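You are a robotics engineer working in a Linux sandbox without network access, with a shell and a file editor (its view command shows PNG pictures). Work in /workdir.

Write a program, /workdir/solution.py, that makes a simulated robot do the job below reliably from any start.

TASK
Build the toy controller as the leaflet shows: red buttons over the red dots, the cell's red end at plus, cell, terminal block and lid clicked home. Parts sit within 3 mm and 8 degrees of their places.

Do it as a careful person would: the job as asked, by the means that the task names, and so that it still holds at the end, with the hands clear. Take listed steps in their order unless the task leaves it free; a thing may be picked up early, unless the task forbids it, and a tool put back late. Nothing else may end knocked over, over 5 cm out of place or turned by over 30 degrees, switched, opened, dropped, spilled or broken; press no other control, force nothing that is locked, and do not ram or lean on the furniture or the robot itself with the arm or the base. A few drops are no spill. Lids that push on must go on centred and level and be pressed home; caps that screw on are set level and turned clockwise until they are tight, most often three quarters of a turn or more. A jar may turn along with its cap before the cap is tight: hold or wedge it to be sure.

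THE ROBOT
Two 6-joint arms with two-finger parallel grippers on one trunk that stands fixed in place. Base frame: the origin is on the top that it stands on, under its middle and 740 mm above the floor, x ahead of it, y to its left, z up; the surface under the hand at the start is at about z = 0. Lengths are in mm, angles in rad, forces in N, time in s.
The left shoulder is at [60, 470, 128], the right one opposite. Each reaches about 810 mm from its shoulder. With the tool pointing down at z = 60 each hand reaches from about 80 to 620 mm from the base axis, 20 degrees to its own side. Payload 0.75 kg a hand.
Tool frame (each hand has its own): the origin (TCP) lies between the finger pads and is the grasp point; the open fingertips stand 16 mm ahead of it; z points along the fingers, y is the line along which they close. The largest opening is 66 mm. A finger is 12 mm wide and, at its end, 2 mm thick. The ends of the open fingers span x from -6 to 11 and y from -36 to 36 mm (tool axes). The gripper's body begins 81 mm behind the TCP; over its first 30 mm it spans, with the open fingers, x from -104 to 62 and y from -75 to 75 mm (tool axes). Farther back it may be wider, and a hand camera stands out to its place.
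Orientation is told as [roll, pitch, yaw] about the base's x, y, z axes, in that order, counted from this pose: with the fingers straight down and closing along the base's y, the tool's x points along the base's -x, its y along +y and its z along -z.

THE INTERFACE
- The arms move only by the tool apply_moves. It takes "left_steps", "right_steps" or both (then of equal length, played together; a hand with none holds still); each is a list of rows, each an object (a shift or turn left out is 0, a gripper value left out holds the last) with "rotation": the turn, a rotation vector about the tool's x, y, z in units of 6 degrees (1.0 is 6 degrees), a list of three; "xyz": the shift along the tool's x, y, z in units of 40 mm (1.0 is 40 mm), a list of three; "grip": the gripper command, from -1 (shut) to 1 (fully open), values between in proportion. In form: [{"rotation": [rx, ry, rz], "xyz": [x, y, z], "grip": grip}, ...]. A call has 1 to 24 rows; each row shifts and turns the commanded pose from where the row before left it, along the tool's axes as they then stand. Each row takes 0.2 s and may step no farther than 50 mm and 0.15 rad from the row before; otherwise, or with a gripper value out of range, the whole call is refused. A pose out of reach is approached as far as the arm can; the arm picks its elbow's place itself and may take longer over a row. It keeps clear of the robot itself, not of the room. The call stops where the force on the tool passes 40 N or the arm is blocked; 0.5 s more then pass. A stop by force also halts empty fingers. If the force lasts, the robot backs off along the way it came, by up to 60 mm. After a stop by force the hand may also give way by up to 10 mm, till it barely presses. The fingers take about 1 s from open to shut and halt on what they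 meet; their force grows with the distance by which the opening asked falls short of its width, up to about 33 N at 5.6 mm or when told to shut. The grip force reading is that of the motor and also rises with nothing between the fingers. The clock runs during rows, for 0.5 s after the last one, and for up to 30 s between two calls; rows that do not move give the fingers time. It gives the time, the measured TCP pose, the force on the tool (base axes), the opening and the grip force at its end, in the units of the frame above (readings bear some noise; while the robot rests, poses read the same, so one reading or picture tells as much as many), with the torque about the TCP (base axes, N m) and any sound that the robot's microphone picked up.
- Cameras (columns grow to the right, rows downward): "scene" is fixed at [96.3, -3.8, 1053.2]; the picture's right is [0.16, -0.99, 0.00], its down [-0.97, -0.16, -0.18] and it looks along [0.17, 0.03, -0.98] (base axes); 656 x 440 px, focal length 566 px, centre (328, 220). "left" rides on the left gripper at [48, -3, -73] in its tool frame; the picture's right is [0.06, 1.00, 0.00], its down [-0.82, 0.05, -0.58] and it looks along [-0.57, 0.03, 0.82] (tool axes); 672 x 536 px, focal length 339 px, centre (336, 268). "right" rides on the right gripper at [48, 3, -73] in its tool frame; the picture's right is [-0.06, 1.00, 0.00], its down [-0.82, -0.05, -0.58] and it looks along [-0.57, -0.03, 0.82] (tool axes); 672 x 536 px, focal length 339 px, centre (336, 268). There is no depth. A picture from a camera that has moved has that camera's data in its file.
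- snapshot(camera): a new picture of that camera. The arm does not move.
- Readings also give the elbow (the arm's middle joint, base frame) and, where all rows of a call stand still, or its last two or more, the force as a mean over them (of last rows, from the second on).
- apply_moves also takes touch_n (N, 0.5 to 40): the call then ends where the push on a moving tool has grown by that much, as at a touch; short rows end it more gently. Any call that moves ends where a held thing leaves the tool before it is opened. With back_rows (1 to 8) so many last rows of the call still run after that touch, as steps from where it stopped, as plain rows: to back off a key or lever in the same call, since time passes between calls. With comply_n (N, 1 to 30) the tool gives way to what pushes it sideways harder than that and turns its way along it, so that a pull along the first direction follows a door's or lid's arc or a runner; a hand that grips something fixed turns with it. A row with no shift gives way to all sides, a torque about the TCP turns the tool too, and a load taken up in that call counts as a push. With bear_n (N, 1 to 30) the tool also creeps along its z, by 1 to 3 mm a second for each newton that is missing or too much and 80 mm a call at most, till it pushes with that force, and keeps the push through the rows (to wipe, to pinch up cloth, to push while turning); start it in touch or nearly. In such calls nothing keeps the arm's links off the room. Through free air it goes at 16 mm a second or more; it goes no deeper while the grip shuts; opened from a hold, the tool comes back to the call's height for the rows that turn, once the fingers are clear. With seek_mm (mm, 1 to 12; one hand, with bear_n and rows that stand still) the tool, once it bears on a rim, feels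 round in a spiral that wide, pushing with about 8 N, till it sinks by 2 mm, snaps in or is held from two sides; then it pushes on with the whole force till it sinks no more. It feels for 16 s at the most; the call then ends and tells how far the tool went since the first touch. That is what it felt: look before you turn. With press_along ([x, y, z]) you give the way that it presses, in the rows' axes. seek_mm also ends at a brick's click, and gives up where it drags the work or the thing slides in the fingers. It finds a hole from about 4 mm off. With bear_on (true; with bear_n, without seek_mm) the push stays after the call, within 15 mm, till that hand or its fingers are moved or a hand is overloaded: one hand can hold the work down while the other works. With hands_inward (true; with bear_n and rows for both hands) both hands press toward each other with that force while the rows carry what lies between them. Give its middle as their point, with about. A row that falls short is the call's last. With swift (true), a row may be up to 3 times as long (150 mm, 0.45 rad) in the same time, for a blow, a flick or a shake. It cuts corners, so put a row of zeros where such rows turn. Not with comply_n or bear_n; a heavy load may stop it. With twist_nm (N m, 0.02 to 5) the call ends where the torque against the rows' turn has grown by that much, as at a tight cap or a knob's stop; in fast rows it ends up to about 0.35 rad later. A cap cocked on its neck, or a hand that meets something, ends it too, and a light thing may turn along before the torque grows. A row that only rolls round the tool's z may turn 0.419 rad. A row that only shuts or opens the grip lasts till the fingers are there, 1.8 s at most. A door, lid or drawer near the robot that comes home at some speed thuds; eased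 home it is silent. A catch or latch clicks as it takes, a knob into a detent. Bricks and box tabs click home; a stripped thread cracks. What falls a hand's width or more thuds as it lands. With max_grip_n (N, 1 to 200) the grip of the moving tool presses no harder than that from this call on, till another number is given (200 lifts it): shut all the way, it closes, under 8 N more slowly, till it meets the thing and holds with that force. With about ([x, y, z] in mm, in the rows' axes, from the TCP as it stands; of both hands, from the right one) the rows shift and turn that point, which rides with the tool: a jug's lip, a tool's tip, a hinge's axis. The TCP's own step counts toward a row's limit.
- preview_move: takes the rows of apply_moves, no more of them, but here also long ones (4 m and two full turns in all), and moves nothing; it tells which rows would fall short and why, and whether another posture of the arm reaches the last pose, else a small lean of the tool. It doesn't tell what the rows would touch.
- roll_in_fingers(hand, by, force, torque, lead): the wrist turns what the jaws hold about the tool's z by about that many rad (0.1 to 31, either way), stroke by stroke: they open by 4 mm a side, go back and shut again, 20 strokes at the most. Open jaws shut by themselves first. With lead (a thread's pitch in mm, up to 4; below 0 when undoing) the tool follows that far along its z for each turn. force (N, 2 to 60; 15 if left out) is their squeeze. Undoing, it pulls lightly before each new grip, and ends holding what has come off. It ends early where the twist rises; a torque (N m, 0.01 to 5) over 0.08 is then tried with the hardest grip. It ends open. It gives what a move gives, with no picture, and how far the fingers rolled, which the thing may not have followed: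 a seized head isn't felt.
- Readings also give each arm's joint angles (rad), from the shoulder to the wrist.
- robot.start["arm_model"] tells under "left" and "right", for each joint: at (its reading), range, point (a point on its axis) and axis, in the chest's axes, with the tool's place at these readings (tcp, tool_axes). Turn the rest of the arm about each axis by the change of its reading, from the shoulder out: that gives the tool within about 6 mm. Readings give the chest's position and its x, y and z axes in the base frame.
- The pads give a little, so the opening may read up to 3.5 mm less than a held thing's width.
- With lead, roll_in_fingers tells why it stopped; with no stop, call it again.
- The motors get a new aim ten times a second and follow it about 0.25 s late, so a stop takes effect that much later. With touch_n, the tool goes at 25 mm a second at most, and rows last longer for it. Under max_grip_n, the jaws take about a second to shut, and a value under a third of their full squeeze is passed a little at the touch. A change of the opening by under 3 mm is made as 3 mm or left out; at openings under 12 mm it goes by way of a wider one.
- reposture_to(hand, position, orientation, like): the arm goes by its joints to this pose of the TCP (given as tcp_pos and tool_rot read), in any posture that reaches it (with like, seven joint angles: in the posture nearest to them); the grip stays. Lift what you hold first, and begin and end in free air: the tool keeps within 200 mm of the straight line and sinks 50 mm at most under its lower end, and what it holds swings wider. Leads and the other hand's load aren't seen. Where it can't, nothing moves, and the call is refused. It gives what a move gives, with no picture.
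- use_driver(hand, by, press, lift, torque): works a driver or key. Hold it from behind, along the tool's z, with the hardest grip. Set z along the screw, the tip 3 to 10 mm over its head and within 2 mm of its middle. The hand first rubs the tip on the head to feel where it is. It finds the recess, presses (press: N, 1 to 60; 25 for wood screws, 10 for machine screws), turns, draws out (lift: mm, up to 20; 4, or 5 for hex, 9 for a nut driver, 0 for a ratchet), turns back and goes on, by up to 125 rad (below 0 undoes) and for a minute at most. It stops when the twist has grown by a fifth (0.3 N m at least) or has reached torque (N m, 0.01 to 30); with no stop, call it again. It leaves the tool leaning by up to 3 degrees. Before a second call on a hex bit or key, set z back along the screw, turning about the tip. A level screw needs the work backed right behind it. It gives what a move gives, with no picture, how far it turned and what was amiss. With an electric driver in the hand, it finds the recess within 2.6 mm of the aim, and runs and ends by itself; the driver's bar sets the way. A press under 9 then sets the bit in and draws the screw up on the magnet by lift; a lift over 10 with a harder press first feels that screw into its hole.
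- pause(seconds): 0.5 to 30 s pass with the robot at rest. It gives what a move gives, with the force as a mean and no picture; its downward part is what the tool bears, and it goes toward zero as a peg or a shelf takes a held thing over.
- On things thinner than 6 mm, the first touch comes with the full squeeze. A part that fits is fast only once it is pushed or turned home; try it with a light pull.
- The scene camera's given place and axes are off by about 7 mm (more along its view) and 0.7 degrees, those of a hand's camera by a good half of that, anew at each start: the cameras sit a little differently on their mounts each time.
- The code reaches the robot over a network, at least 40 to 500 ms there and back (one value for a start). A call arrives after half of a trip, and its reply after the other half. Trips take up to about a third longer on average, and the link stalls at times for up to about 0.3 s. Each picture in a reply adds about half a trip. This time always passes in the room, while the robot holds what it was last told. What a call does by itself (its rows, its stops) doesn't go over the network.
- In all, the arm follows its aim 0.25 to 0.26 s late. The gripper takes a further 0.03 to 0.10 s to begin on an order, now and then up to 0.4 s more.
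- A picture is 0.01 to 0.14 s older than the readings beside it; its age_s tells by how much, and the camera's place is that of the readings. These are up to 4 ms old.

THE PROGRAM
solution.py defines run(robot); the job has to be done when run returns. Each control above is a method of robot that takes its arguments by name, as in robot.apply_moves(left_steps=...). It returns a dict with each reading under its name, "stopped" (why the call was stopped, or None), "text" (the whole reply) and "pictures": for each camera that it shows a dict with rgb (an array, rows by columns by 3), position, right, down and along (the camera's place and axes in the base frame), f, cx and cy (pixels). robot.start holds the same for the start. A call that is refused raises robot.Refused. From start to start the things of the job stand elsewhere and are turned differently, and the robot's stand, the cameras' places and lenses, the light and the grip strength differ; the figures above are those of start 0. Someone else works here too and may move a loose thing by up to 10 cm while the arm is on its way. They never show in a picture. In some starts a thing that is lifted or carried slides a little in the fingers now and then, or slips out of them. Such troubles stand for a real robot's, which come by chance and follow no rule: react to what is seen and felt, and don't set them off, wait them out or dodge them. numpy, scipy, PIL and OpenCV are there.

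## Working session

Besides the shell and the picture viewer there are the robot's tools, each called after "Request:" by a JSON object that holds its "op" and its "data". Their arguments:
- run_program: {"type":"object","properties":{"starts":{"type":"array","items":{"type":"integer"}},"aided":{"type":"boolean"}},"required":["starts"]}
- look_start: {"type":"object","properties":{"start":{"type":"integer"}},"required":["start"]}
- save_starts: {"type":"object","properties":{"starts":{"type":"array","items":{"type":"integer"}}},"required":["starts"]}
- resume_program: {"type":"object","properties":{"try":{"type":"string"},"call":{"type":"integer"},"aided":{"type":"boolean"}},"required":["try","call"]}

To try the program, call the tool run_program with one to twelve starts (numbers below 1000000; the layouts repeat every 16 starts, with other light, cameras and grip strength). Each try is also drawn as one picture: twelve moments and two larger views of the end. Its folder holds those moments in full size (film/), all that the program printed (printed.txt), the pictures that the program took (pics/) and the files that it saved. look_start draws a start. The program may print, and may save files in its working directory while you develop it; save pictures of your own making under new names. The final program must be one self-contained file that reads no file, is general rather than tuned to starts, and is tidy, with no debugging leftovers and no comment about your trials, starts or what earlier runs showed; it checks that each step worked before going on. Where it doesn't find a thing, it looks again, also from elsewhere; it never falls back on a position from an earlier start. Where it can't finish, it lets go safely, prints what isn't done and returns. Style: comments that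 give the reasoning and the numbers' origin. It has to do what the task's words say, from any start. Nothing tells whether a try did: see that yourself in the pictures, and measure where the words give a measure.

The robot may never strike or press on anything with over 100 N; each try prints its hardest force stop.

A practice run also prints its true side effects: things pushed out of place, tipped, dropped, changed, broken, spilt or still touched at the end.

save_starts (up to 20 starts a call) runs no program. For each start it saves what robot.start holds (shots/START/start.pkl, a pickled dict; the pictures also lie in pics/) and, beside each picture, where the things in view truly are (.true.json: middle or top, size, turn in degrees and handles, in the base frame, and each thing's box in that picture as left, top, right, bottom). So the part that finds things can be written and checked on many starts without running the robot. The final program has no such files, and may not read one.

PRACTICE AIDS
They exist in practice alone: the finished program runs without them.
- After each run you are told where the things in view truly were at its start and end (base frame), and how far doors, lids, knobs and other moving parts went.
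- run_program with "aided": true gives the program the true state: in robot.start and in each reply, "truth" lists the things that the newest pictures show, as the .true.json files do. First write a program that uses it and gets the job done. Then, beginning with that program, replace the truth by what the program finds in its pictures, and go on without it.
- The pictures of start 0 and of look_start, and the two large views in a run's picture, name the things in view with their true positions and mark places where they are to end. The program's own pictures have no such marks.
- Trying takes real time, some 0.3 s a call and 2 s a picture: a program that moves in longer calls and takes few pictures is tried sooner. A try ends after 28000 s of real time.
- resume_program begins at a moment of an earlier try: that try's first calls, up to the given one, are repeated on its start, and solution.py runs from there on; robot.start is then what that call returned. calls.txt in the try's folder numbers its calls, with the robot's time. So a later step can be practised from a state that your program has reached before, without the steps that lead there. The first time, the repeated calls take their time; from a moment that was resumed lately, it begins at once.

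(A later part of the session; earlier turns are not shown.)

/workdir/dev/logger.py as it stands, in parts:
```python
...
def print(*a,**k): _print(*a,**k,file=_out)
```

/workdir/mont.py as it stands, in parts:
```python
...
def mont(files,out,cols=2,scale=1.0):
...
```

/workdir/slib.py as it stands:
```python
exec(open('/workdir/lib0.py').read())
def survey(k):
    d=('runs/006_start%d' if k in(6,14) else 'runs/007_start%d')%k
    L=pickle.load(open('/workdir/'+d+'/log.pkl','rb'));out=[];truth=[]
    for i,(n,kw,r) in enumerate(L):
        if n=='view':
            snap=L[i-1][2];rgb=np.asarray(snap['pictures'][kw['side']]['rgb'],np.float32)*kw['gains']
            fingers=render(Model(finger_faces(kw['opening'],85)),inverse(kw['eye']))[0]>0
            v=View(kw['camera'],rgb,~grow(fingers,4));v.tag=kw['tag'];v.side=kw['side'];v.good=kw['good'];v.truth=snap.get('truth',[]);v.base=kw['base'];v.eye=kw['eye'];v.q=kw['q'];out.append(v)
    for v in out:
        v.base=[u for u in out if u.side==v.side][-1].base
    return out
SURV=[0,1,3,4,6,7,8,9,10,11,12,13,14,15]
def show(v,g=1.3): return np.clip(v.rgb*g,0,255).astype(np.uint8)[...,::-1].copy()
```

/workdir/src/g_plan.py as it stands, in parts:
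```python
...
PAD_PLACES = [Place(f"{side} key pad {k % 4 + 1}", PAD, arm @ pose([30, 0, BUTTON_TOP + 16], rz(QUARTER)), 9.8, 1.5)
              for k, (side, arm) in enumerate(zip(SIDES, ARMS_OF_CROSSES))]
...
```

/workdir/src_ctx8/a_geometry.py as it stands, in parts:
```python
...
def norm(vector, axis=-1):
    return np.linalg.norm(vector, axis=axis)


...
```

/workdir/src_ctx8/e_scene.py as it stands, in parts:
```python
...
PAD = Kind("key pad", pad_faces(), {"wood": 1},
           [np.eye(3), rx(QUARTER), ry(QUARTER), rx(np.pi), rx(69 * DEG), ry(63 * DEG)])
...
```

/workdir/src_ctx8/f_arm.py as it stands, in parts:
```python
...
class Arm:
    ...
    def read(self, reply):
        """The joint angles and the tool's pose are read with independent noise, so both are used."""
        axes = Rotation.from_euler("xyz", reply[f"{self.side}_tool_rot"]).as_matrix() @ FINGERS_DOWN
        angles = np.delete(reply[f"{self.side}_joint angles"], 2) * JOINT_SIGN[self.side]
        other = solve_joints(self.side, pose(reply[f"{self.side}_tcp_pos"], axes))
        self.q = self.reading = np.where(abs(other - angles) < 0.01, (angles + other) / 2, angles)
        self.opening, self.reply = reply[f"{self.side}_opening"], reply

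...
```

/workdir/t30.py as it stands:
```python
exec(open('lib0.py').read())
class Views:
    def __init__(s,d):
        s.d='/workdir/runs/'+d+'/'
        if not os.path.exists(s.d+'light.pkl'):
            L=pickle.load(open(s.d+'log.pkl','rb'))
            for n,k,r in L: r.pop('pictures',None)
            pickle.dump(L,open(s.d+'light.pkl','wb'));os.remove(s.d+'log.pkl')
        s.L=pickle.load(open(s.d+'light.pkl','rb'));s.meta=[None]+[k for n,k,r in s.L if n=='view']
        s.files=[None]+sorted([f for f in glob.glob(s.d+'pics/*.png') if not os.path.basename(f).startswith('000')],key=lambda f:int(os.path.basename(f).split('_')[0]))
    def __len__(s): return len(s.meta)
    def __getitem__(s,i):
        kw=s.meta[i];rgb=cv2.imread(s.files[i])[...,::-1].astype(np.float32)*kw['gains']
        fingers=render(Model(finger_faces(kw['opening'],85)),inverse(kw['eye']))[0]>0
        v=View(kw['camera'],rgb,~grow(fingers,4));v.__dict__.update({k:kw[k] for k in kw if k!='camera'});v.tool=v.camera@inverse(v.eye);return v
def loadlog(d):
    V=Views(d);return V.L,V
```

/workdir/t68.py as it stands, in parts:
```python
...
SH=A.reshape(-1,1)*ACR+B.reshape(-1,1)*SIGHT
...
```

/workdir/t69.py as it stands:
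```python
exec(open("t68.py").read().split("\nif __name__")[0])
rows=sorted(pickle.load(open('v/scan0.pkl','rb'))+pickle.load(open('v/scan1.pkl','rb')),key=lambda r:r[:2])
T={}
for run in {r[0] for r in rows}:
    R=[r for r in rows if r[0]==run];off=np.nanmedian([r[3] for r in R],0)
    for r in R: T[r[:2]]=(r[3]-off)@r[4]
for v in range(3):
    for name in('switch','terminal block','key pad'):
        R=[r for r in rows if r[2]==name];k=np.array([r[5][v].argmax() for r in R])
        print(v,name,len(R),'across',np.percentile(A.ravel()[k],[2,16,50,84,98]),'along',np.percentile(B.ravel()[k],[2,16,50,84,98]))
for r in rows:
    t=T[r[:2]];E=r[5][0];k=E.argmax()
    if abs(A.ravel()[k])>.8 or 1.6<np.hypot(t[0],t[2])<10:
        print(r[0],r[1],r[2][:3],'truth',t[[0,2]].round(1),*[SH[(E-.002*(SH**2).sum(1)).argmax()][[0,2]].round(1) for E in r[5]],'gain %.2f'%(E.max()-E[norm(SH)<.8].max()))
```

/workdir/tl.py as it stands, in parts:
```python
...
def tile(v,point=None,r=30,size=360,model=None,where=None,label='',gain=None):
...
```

```bash
cd /workdir && cat src/b_shapes.py; grep -h "RESULT.*key pad" runs/021_start*/debug.txt | tr -d '[]' | awk '{k=$2" "$5; n[k]++; s[k]+=$9; q[k]+=$9*$9; s2[k]+=$10; q2[k]+=$10*$10} END{for(k in n) print k, n[k], s[k]/n[k], sqrt(q[k]/n[k]), s2[k]/n[k], sqrt(q2[k]/n[k])}' | sort
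```

```text
# ----------------------------------------------------------------------------- shapes
# A shape is a list of flat faces (corners, outward normal, material). All sizes below were
# measured by matching renderings to hand-camera pictures, with the mat's grid as the scale.

def span(half, middle=0):
    return middle - half, middle + half


def hull(material, points):
    points, faces = np.array(points, float), []
    for plane in np.unique(ConvexHull(points).equations.round(5) + 0.0, axis=0):
        corners = points[abs(points @ plane[:3] + plane[3]) < 5e-3]
        spokes = corners - corners.mean(0)
        order = np.argsort(np.arctan2(spokes @ np.cross(plane[:3], spokes[0]), spokes @ spokes[0]))
        faces.append((corners[order], plane[:3], material))
    return faces


def block(material, xs, ys, zs):
    return hull(material, list(itertools.product(xs, ys, zs)))


def ring(middle, radius, axis, n):
    t = np.arange(n) * 2 * np.pi / n
    return np.array(middle) + np.roll(np.c_[0 * t, radius * np.cos(t), radius * np.sin(t)], axis, 1)


def rod(material, middle, radius, axis, ends, n=20):
    return hull(material, np.vstack([ring(middle + np.eye(3)[axis] * end, radius, axis, n) for end in ends]))


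def spot(material, middle, radius, axis, sign=1, n=10):
    """A round mark on a face whose normal is +-axis."""
    return [(ring(middle, radius, axis, n)[::sign], sign * np.eye(3)[axis], material)]


def moved(faces, T):
    return [(apply(T, corners), T[:3, :3] @ normal, material) for corners, normal, material in faces]


def socket(half_x, half_y, wall, bottom, top, lead, drop):
    """Four wooden walls round an opening, whose mouth widens by `lead` over its last `drop` mm."""
    faces = []
    for k in range(4):
        along, inner = (half_x + wall, half_y) if k % 2 == 0 else (half_y + wall, half_x)
        section = [(inner, bottom), (inner + wall, bottom), (inner + wall, top), (inner + lead, top),
                   (inner, top - drop)]
        side = hull("wood", [(x, y, z) for x in span(along) for y, z in section])
        faces += moved(side, pose(axes=rz(k * np.pi / 2)))
    return faces


class Model:
    """A shape made ready for rendering. Faces of one material and direction share one shade."""

    def __init__(self, faces):
        most = max(len(face[0]) for face in faces)
        self.faces = faces
        self.corners = np.array([np.vstack([c] + [c[-1:]] * (most - len(c))) for c, _, _ in faces])
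        self.points = np.unique(self.corners.reshape(-1, 3).round(2), axis=0)
        self.normals = np.array([normal for _, normal, _ in faces])
        self.offsets = (self.normals * self.corners[:, 0]).sum(1)
        keys = [(material, *np.round(normal * 2.2).astype(int)) for _, normal, material in faces]
        shades = list(dict.fromkeys(keys))
        self.shade = np.array([shades.index(key) + 1 for key in keys])
        self.materials = [None] + [key[0] for key in shades]


MAT_TOP, FLOOR, POCKET_TOP, WALL_TOP = 11.0, 14.0, 20.0, 38.0
MAT_X, MAT_Y = span(340), (-80, 220)
GRID_PITCH = 20.0
# The eight arms of the two crosses, left cross first; each frame's x points away from its cross.
ARMS_OF_CROSSES = [pose([x, 0, 0], rz(k * np.pi / 2)) for x in (-58, 58) for k in range(4)]
DOTS = np.array([apply(arm, [30, 0, FLOOR]) for arm in ARMS_OF_CROSSES])
STANDS = [pose([165 + 45 * k, y, 0]) for y in (-15, 55) for k in range(4)]


def housing_faces():
    faces = moved(socket(11.25, 5.8, 2.15, FLOOR, 19, 1, 1.6), pose([0, 24, 0]))
    for arm, dot in zip(ARMS_OF_CROSSES, DOTS):
        faces += moved(socket(14.25, 5.25, 2.15, FLOOR, POCKET_TOP, 1, 1.6), arm @ pose([23, 0, 0]))
        faces += spot("red", dot + 0.3 * UP, 3.05, 2, n=16)
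    for s, colour in ((-1, "black"), (1, "red")):
        faces += block("wood", span(27.8), span(1, -24 + 8.4 * s), (FLOOR, 21))
        faces += block(colour, (28.4 * s, 37.7 * s), span(6.9, -24), (FLOOR, 24.8))
        contact = [(25.8, FLOOR), (28.4, FLOOR), (28.4, 24.8), (26.6, 24.8), (25.8, 23.6)]
        faces += hull("metal", [(s * x, y, z) for y in span(6.9, -24) for x, z in contact])
    for xs, ys in ((span(3.5, 33.2), span(1, -24)), (span(1, 33.2), span(3.5, -24)),
                   (span(3.3, -33.2), span(1.6, -21.6))):
        faces += block("white", xs, ys, (24, 25))
    return faces


def stand_faces():
    return socket(5.55, 2.6, 4, MAT_TOP, 20.5, 0.9, 1.6)


def mat_faces():
    """The mat with what is fixed to it: pad stands, the cell's rest, the stops round the housing."""
    faces = [(corners, normal, None if normal[2] > 0.5 else material)
             for corners, normal, material in block("wood", MAT_X, MAT_Y, (0, MAT_TOP))]
    for stand in STANDS:
        faces += moved(stand_faces(), stand)
    for s in (-1, 1):
        faces += block("wood", span(20, -255), span(1.6, 165 + 7.5 * s), (MAT_TOP, 14))
        for t in (-1, 1):
            faces += block("wood", (86 * s, 110.5 * s), (48.3 * t, 56.5 * t), (MAT_TOP, 20))
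            faces += block("wood", (102.3 * s, 110.5 * s), (34 * t, 56.5 * t), (MAT_TOP, 20))
    return faces


def wall_faces():
    """The housing's walls, which tint what lies behind them."""
    return socket(99, 45, 3, MAT_TOP, WALL_TOP, 0, 1)


# Each part's frame is in the middle of its body, z up and x along its length as it is fitted.
def switch_faces():
    faces = block("black", span(13.9), span(4.85), span(7.9))
    faces += block("red", span(2.45, 7), span(2.2), (7, 10.5))
    for x in (-5, 1.5, 8):
        faces += block("metal", span(1.7, x), span(5.15), (-7.5, -3.6))
    for s in (-1, 1):
        faces += spot("brass", (11, 4.9 * s, 5), 1.6, 1, s) + spot("brass", (-11, 4.9 * s, -5), 1.6, 1, s)
    return faces


def terminal_faces():
    """Screws on top; the wire holes face -y, toward the wires in the housing."""
    faces = block("green", span(10.9), span(5.4), span(7.4))
    for x in (-7.5, -2.5, 2.5, 7.5):
        faces += block("steel", span(1.55, x), (-5.6, -5), (-2.2, 2))
        faces += spot("steel", (x, 0, 7.5), 2.1, 2)
    return faces


def pad_faces():
    return block("wood", span(11), span(6.5), span(4)) + block("wood", span(5), span(2), (-16, -3))


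def cell_faces():
    faces = rod("blue", (0, 0, 0), 7, 0, (-24.5, 14.1)) + rod("red", (0, 0, 0), 7, 0, (14.1, 24.1))
    return faces + rod("metal", (0, 0, 0), 2.8, 0, (24, 25.2), 10) + spot("metal", (-24.9, 0, 0), 5.4, 0, -1, 16)


def lid_faces():
    """The knob and the collars of the slots; the plate is see-through. z = 0 is the plate's top."""
    faces = rod("white", (0, 0, 0), 10.9, 2, (0, 14.5), 24)
    for arm in ARMS_OF_CROSSES:
        faces += moved(socket(2.33, 5.35, 2.15, 0, 2.2, 1.2, 1.6), arm @ pose([30, 0, 0]))
    return faces


def finger_section(z):
    """(least x, greatest x, thickness) of a finger at the tool's z: it widens behind its tip."""
    back = TIP - z
    return -1.5 - 0.18 * back, 8.5 + 0.26 * back, 2 + 0.3 * back


def finger_faces(opening, length):
    faces = []
    for s in (-1, 1):
        sections = [(z, *finger_section(z)) for z in (TIP, TIP - length)]
        faces += hull("black", [(x, s * (opening / 2 + t), z) for z, x0, x1, thick in sections
                                for x in (x0, x1) for t in (0, thick)])
    return faces


TIP, TIP_MIDDLE, WIDE_OPEN = 15.8, 3.5, 66.0
HOUSING, FIXTURES, WALLS = Model(housing_faces()), Model(housing_faces() + mat_faces()), Model(wall_faces())
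left 1 16 0.09 0.516563 -0.44 0.739459
left 2 16 0.788125 1.36058 -0.25875 0.993378
left 3 16 -0.000625 0.900732 1.89875 4.00211
left 4 16 -1.535 2.51401 -0.1725 0.506014
right 1 7 0.215714 0.387169 -0.741429 1.19718
right 2 7 0.492857 0.594006 -0.131429 0.281374
right 3 7 0.721429 1.02719 1.07 1.26209
right 4 7 -3.12714 4.12177 -0.06 0.478868
```

```bash
cd /workdir && export OMP_NUM_THREADS=1 OPENBLAS_NUM_THREADS=1; cat > t70.py <<'E'
exec(open('tl.py').read())
L,V=loadlog('021_start3');ims=[]
for n,k in [(182,3),(183,3),(220,3),(221,3),(218,7),(219,7)]:
    seat=PAD_PLACES[k].seat
    ims.append(tile(V[n],seat[:3,3]-[0,0,4],24,420,PAD.model,seat,n))
mont(ims,'/tmp/m.png',3)
E
python3 t70.py; grep -h "RESULT left key pad 3" runs/021_start*/debug.txt | cut -c1-100
```

```text
RESULT left key pad 3 [ 0.5  -0.83  0.29 -0.31  2.12  0.35] 0.96 False
RESULT left key pad 3 [ 0.48 -0.73  0.23 -0.06  1.91  0.27] 0.97 False
RESULT left key pad 3 [-0.32  0.01  0.93  0.56  1.01 -0.33] 0.92 False
RESULT left key pad 3 [-0.12 -1.26  0.84 -1.81  0.49  0.11] 0.93 False
RESULT left key pad 3 [-3.62 -2.39 -5.49 -2.45 15.2   1.57] 0.16 False
RESULT left key pad 3 [-0.38  0.58  0.76  0.7   0.23 -0.57] 0.87 False
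RESULT left key pad 3 [ 0.52 -0.22  0.66  0.54  0.64 -0.07] 0.96 False
RESULT left key pad 3 [ 0.09 -0.76  0.8   0.07  0.71  0.13] 0.98 False
RESULT left key pad 3 [ 0.44  0.17  0.73  1.45 -0.36 -0.31] 0.95 False
RESULT left key pad 3 [ 0.59  0.23  0.99  0.15  1.07 -0.35] 0.99 False
RESULT left key pad 3 [ 0.66 -0.09  0.85  0.27  1.13 -0.54] 0.96 False
RESULT left key pad 3 [ 1.67  0.47  0.69 -0.16  1.61 -0.05] 0.94 False
RESULT left key pad 3 [ 0.16 -0.02  0.59  0.24  0.74  0.24] 0.98 False
RESULT left key pad 3 [0.17 0.02 0.66 0.34 0.9  0.19] 0.97 False
RESULT left key pad 3 [ 0.32 -0.46  0.59  0.24  0.09 -0.65] 0.93 False
RESULT left key pad 3 [-0.16 -0.5   0.68  0.22  2.89 -0.48] 0.98 False
```

View /tmp/m.png

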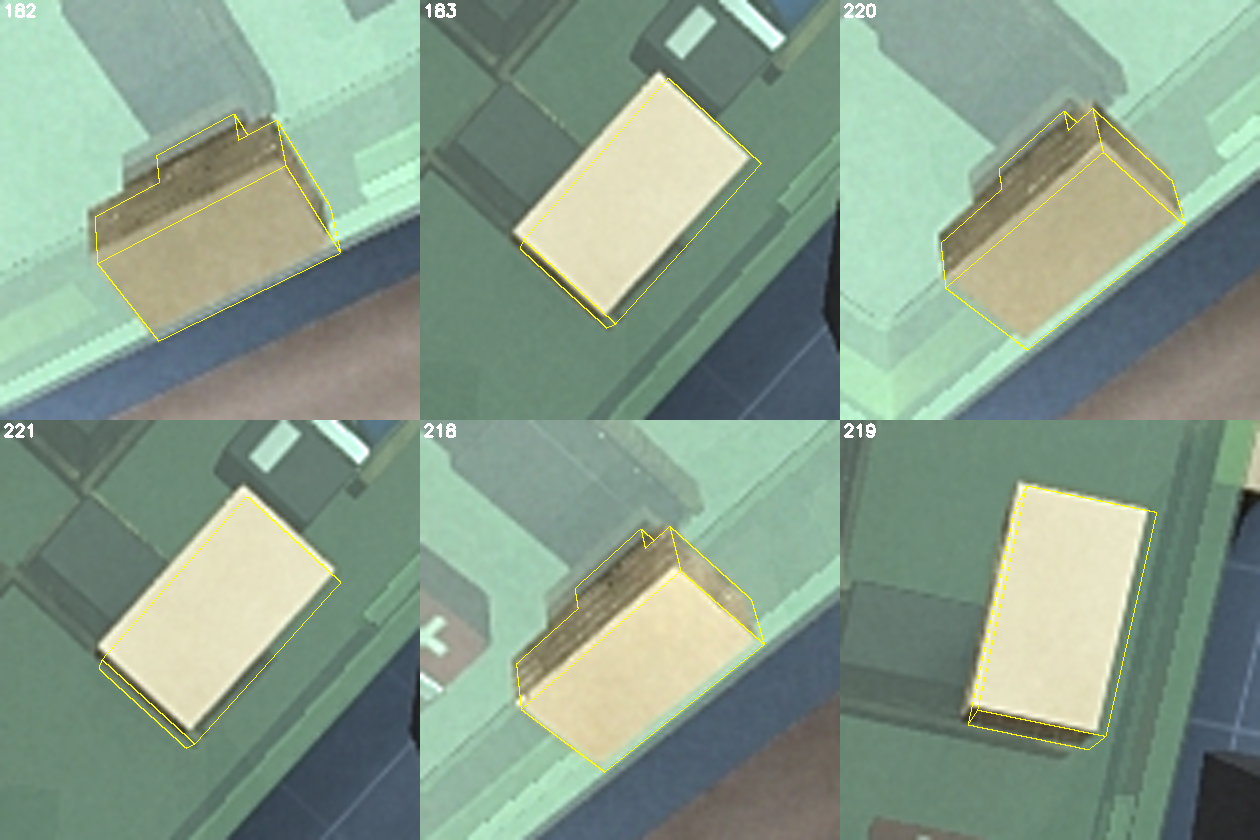

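```bash
cd /workdir && export OMP_NUM_THREADS=1 OPENBLAS_NUM_THREADS=1; python3 t69.py | cut -c1-150; cat t60.py; cat t22.py
```

```text
0 switch 268 across [-0.25 -0.25  0.    0.25  1.  ] along [-1.5 -0.5  0.5  2.   3.5]
0 terminal block 52 across [-0.49 -0.25  0.    0.    0.74] along [-0.99  0.    0.25  1.5   2.5 ]
0 key pad 207 across [-0.47  0.    0.    0.25  0.75] along [-1.5   0.    1.    1.5   2.44]
1 switch 268 across [-0.25 -0.25  0.    0.25  1.  ] along [-1.5  0.   0.5  2.   3.5]
1 terminal block 52 across [-0.5  -0.25  0.    0.    0.5 ] along [-0.5   0.    0.5   1.5   3.48]
1 key pad 207 across [-0.25  0.    0.    0.25  0.75] along [-2.44  0.    1.    2.    3.  ]
2 switch 268 across [-0.42 -0.25  0.    0.25  1.16] along [-1.5 -0.5  0.5  2.   3.5]
2 terminal block 52 across [-0.25 -0.25  0.    0.    0.74] along [-0.5  0.5  0.5  1.5  2.5]
2 key pad 207 across [-0.25  0.    0.    0.25  0.75] along [-1.5  0.   0.5  1.   2.5]
020_start11 93 swi truth [-1.2  1.4] [-1.6  2.6] [-1.6  2.6] [-0.4  0.9] gain 0.03
020_start11 140 swi truth [1.6 1.9] [1.8 2. ] [1.8 2. ] [1.8 2. ] gain 0.15
020_start11 145 swi truth [0.2 2.9] [-0.4  3.1] [-0.4  3.1] [-0.4  3.1] gain 0.14
020_start11 146 swi truth [-0.2  2.5] [-0.2  2.7] [-0.4  3.1] [-0.4  3.1] gain 0.14
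020_start12 67 swi truth [-0.4  2.2] [0.  2.2] [0.  2.2] [0.  2.2] gain 0.08
020_start12 68 swi truth [0.4 1.9] [0.  2.2] [0.  2.2] [0.  2.2] gain 0.07
020_start12 81 swi truth [0.8 0.8] [0.4 1.3] [0.4 1.3] [0.4 1.3] gain 0.04
020_start12 82 swi truth [0.2 0.8] [0.4 1.3] [0.4 1.3] [0.4 1.3] gain 0.05
020_start12 116 swi truth [0.7 1.5] [0.4 1.3] [0.2 1.8] [0.2 1.8] gain 0.04
020_start12 117 swi truth [0.4 1.7] [0.4 1.3] [-0.2  1. ] [0.2 1.8] gain 0.01
020_start12 123 swi truth [0.  2.7] [0.  1.7] [-0.7  2.5] [-0.2  2.1] gain 0.06
020_start12 199 key truth [ 1.4 -1. ] [0.4 0.2] [ 0.9 -0.7] [0.4 0.2] gain 0.00
020_start12 200 key truth [ 1.6 -1.2] [0.  0.6] [0.  0.6] [-0.2  1. ] gain 0.00
020_start13 141 swi truth [-0.1  2.3] [-0.4  3.1] [-0.4  3.1] [-0.4  3.1] gain 0.12
020_start13 142 swi truth [0.5 2.4] [-0.2  2.7] [-0.2  2.7] [-0.4  3.1] gain 0.13
020_start7 57 swi truth [-0.2  1.7] [-0.2  2.1] [-0.2  2.1] [-0.4  2.6] gain 0.08
020_start7 58 swi truth [-0.1  2. ] [0.  1.7] [0.  1.7] [-0.2  2.1] gain 0.07
020_start7 93 swi truth [-0.6  2. ] [0.  0.6] [-0.4  0.9] [-1.1  2.8] gain 0.01
020_start7 94 swi truth [-0.6  2.1] [0.  0.6] [-0.7  1.3] [0.2 0.7] gain 0.00
020_start7 101 swi truth [-0.5  1.8] [-0.2  1. ] [-0.2  1. ] [-0.2  1. ] gain 0.01
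020_start7 102 swi truth [-0.9  2.3] [-0.2  1. ] [-0.2  1. ] [-0.4  1.5] gain 0.01
020_start7 110 swi truth [0.5 1.5] [0.4 0.2] [0.2 0.7] [ 0.9 -0.7] gain 0.00
020_start7 135 key truth [2.2 0.2] [1.3 0.7] [1.3 0.7] [1.3 0.7] gain 0.28
020_start7 136 key truth [ 1.6 -0.1] [1.6 0.2] [ 1.8 -0.2] [1.6 0.2] gain 0.18
021_start0 91 swi truth [0.3 2.7] [-0.4  3.1] [-0.4  3.1] [-0.7  3.6] gain 0.18
021_start0 92 swi truth [-0.3  2.3] [-0.4  3.1] [-0.4  3.1] [-0.7  3.6] gain 0.20
021_start1 230 key truth [2.1 0.2] [1.1 1.7] [1.1 1.7] [1.3 1.2] gain 0.22
021_start1 231 key truth [ 2.  -0.2] [1.6 0.2] [1.6 0.2] [1.3 1.2] gain 0.23
021_start11 86 swi truth [0.2 2.7] [-0.2  2.7] [-0.2  2.7] [0.  2.8] gain 0.14
021_start11 87 swi truth [-0.2  3.4] [-0.2  2.7] [-0.2  2.7] [-0.4  3.7] gain 0.10
021_start14 80 swi truth [ 0.8 -1.6] [-0.4  0.9] [ 0.4 -0.9] [-0.2  0.4] gain 0.00
021_start14 102 swi truth [-0.6  2.4] [-0.4  2. ] [-0.4  2. ] [-0.2  1.6] gain 0.06
021_start14 182 swi truth [0.3 2.5] [-0.7  3.6] [-0.7  3.6] [-0.7  3.6] gain 0.13
021_start14 183 swi truth [-0.1  2.7] [0.  2.2] [0.  2.2] [-0.2  2.7] gain 0.10
021_start14 245 key truth [0.  1.7] [-0.4  1.5] [-0.4  1.5] [-0.4  1.5] gain 0.03
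021_start14 259 key truth [ 0.6 -2. ] [ 0.2 -0.4] [0. 0.] [ 0.4 -0.9] gain 0.00
021_start14 260 key truth [ 0.2 -2.5] [ 0.4 -0.9] [ 0.9 -1.8] [ 0.7 -1.3] gain 0.01
021_start15 34 ter truth [nan nan] [0.4 2.5] [0.4 2.5] [0.4 2.5] gain 0.12
021_start15 91 swi truth [-2.1  2.5] [0. 0.] [-3.1  3.5] [-0.2  0.4] gain 0.00
021_start15 96 swi truth [0.2 2.2] [-0.4  2. ] [-0.7  2.5] [-0.7  2.5] gain 0.06
021_start15 103 swi truth [-0.7  2.5] [-0.7  2.5] [-0.7  2.5] [-0.7  2.5] gain 0.07
021_start15 104 swi truth [-0.8  3. ] [-0.7  2.5] [-0.7  2.5] [-0.7  2.5] gain 0.08
021_start3 92 swi truth [1.1 0.6] [1.6 0.2] [1.1 1.7] [1.3 0.7] gain 0.20
021_start3 93 swi truth [0.5 1.1] [ 2.9 -0.8] [ 3.1 -1.2] [ 3.1 -1.2] gain 0.18
021_start4 130 swi truth [1.2 1.7] [0.2 3.5] [0.9 2.1] [0.2 3.5] gain 0.39
exec(open('tl.py').read())
import re
def note(*a): pass
class J(Job):
    def __init__(s): s.scene=Scene();s.lid=LID_SEAT
ALL={p.name:(p,st) for st in STEPS for p in st}
for run in sys.argv[1:]:
    L,V=loadlog(run);looks=[];cases=[]
    for l in open('runs/%s/debug.txt'%run):
        m=re.match(r'   look #(\d+)',l)
        if m: looks.append(int(m[1]))
        m=re.match(r'RESULT (cell|terminal block|lid|\w+ switch 1|\w+ key pad 1)',l)
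        if m and (m[1],looks[-2],looks[-1]) not in cases: cases.append((m[1],looks[-2],looks[-1]))
    j=J()
    for name,a,b in cases[:9]:
        step=ALL[name][1]
        for p in step:
            if not any(q.place is p for q in j.scene.parts): q=Part(p.kind,p.seat);q.place=p;j.scene.parts.append(q)
        parts=[q for q in j.scene.parts if q.place in step];views=[V[a],V[b]];out=[]
        for q in parts:
            p,q.place=q.place,None
            others=[(o.kind.model,o.where) for o in parts if o is not q]
            w,s,m=j.see_fitted(q,p,views,others);e=difference(nearest_way(q.kind,w,s),s)
            s2=''
            if q.kind is SWITCH:
                rev=[v.shows_colour('red',apply(w,BUTTON*[-1,1,1])) for v in views];s2='REV' if any(rev) else ''
            q.place=p;out.append('%.1f %.1f %.0f m%.2f%s'%(norm(e[:2]),e[2],norm(e[3:])*57,m,s2))
        print(run,name,a,' | '.join(out))
exec(open('slib.py').read())
class FakeArm:
    def __init__(s,side,base): s.side=side;s.calibration=Calibration(side);s.calibration.base=base
KINDS={K.name:K for K in(CELL,TERMINAL,SWITCH,LID,PAD)}
def load(k):
    V=survey(k);arms=[FakeArm(h,[v for v in V if v.side==h][0].base) for h in('left','right')]
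    sc=Scene();sc.base=arms[0].calibration.base;sc.parts=[Part(KINDS[n],w) for n,w in pickle.load(open('v/scene%d.pkl'%k,'rb'))];sc.cloth_votes,sc.leaflet_feet=pickle.load(open('v/surr%d.pkl'%k,'rb'))
    sc.leaflet_feet=[f[1] if np.ndim(f) else f for f in sc.leaflet_feet]
    return sc,arms
def tilt(T): return int(round(np.arccos(np.clip(-T[2,2],-1,1))/DEG))
def simulate(k):
    sc,arms=load(k);out=[];t0=time.process_time()
    for step in STEPS:
        places=[p for p in step if not any(q.place is p for q in sc.parts)];kind=step[0].kind;n=0
        while places and n<14:
            n+=1;rooms={p:Room(sc.heights(p)) for p in sc.loose(kind)}
            plans=sorted([plan_carry(p,places,arms,rooms[p],False) for p in sc.loose(kind)],key=lambda p:p.cost);plan=plans[0]
            if plan.cost>2.8:
                cand=sorted(sc.loose(kind),key=lambda p:(grasp_costs(kind,[p.where],arms,rooms[p],.3)[0]+GRASPS[kind].costs).min()+3*(p.where[2,2]<.7)-2*getattr(p,'moved',0))
                plan=min([plan,plan_carry(cand[0],places,arms,rooms[cand[0]],True)],key=lambda p:p.cost)
            if not np.isfinite(plan.cost): out.append('STUCK %s %s'%(kind.name,[p.where[:3,3].round().tolist() for p in sc.loose(kind)]));break
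            out.append('%s%s:%s%d/%d%s=%.1f'%(kind.name[0],'' if plan.place else '~',plan.arm.side[0].upper(),tilt(plan.part.where@plan.tool),tilt(plan.goal@plan.tool),('w' if plan.width>20 else 't' if plan.width==15.8 else '')+'!'*(plan.gap<3),plan.cost))
            plan.part.where=plan.goal;plan.part.place=plan.place;plan.part.moved=1
            if plan.place: places.remove(plan.place)
    print(k,'yh %.0f'%inverse(arms[0].calibration.base)[1,3],' '.join(out),'%.0fs'%(time.process_time()-t0),flush=True)
if __name__=='__main__':
    for k in sys.argv[1:]: simulate(int(k))
```

```bash
cd /workdir && export OMP_NUM_THREADS=1 OPENBLAS_NUM_THREADS=1; cat > t71.py <<'E'
exec(open("t69.py").read().split("for v in range(3)")[0])
for v in (0,1):
  for thr in (.02,.03,.04):
    e0=[];e1=[];fa=0;n=0
    for r in rows:
        t=T[r[:2]];E=r[5][v];k=(E-.002*(SH**2).sum(1)).argmax();g=E[k]-E[norm(SH)<.8].max()
        if not norm(t)<10: continue
        est=SH[k]*(g>thr);n+=g>thr
        e0.append(np.hypot(*t[[0,2]]));e1.append(np.hypot(*(t-est)[[0,2]]));fa+=e1[-1]>e0[-1]+.3
        if v==1 and thr==.03 and (e1[-1]>e0[-1]+.3 or e1[-1]>1.9): print('  ',r[:3],t[[0,2]].round(1),est[[0,2]].round(1),round(g,3))
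    print(v,thr,'accepted',n,'worse',fa,'>1.9 before',(np.array(e0)>1.9).sum(),'after',(np.array(e1)>1.9).sum(),'rms',np.sqrt(np.mean(np.square(e0))).round(2),np.sqrt(np.mean(np.square(e1))).round(2))
E
python3 t71.py
```

```text
0 0.02 accepted 69 worse 29 >1.9 before 30 after 26 rms 0.89 0.87
0 0.03 accepted 51 worse 15 >1.9 before 30 after 18 rms 0.89 0.81
0 0.04 accepted 40 worse 9 >1.9 before 30 after 16 rms 0.89 0.79
1 0.02 accepted 103 worse 58 >1.9 before 30 after 44 rms 0.89 1.01
   ('020_start11', 110, 'switch') [-0.3 -0.6] [-0.7  1.3] 0.04
   ('020_start11', 155, 'switch') [-0.5  0.4] [-0.7  1.3] 0.032
   ('020_start12', 175, 'key pad') [0.1 0.2] [-2.5 -3.5] 0.054
   ('020_start12', 200, 'key pad') [ 1.6 -1.2] [0. 0.] 0.0
   ('020_start13', 118, 'switch') [0.1 0.8] [-1.1  2.2] 0.066
   ('020_start13', 119, 'switch') [-0.3  0.6] [-1.3  2.7] 0.061
   ('020_start13', 163, 'key pad') [-0.2  0.1] [-1.6  2.6] 0.056
   ('020_start13', 182, 'key pad') [0.  0.5] [-0.9  1.8] 0.036
   ('020_start13', 183, 'key pad') [0.3 0.1] [-0.9  1.8] 0.034
   ('020_start6', 149, 'key pad') [0.4 0.3] [-0.7  1.9] 0.045
   ('020_start7', 93, 'switch') [-0.6  2. ] [-0.  0.] 0.005
   ('020_start7', 94, 'switch') [-0.6  2.1] [-0.  0.] 0.008
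   ('020_start7', 102, 'switch') [-0.9  2.3] [-0.  0.] 0.015
   ('020_start7', 162, 'key pad') [ 0.2 -0.1] [-1.3  2.1] 0.084
   ('020_start7', 163, 'key pad') [-0.3  0.1] [-1.3  2.1] 0.048
   ('021_start0', 132, 'key pad') [ 0.3 -0.5] [-1.1  2.2] 0.076
   ('021_start0', 185, 'key pad') [-0.3 -0. ] [-1.1  1.7] 0.056
   ('021_start1', 201, 'key pad') [ 0.1 -0.1] [-1.1  2.2] 0.044
   ('021_start1', 202, 'key pad') [-0.3  0.3] [-1.1  1.7] 0.054
   ('021_start11', 136, 'key pad') [0.4 0.4] [-0.9  1.8] 0.061
   ('021_start11', 161, 'key pad') [-0.8  0.2] [ 0.4 -1.5] 0.031
   ('021_start14', 209, 'key pad') [1.3 0.1] [-1.1  2.2] 0.052
   ('021_start14', 210, 'key pad') [ 1.  -0.2] [-1.1  2.2] 0.101
   ('021_start14', 230, 'key pad') [ 1.5 -0.1] [-0.7  1.9] 0.034
   ('021_start14', 259, 'key pad') [ 0.6 -2. ] [0. 0.] 0.0
   ('021_start15', 115, 'switch') [-0.1 -0.5] [-0.9  1.8] 0.052
   ('021_start15', 151, 'key pad') [0.4 0.1] [-0.7  1.3] 0.042
   ('021_start15', 163, 'key pad') [ 0.8 -0.8] [-0.2  1. ] 0.031
   ('021_start3', 93, 'switch') [0.5 1.1] [ 3.1 -1.2] 0.261
   ('021_start3', 117, 'switch') [ 0.3 -0.3] [ 0.7 -1.3] 0.04
   ('021_start3', 201, 'key pad') [-0.2 -0.4] [-0.9  1.8] 0.033
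   ('021_start4', 72, 'switch') [-0.2 -0.1] [-0.7  1.3] 0.033
   ('021_start4', 157, 'key pad') [0.8 0.3] [-0.7  1.9] 0.054
   ('021_start9', 126, 'key pad') [0.2 0. ] [-1.1  1.7] 0.052
   ('021_start9', 127, 'key pad') [0.3 0.3] [-1.6  2.6] 0.064
1 0.03 accepted 67 worse 30 >1.9 before 30 after 27 rms 0.89 0.9
1 0.04 accepted 53 worse 21 >1.9 before 30 after 23 rms 0.89 0.88
```

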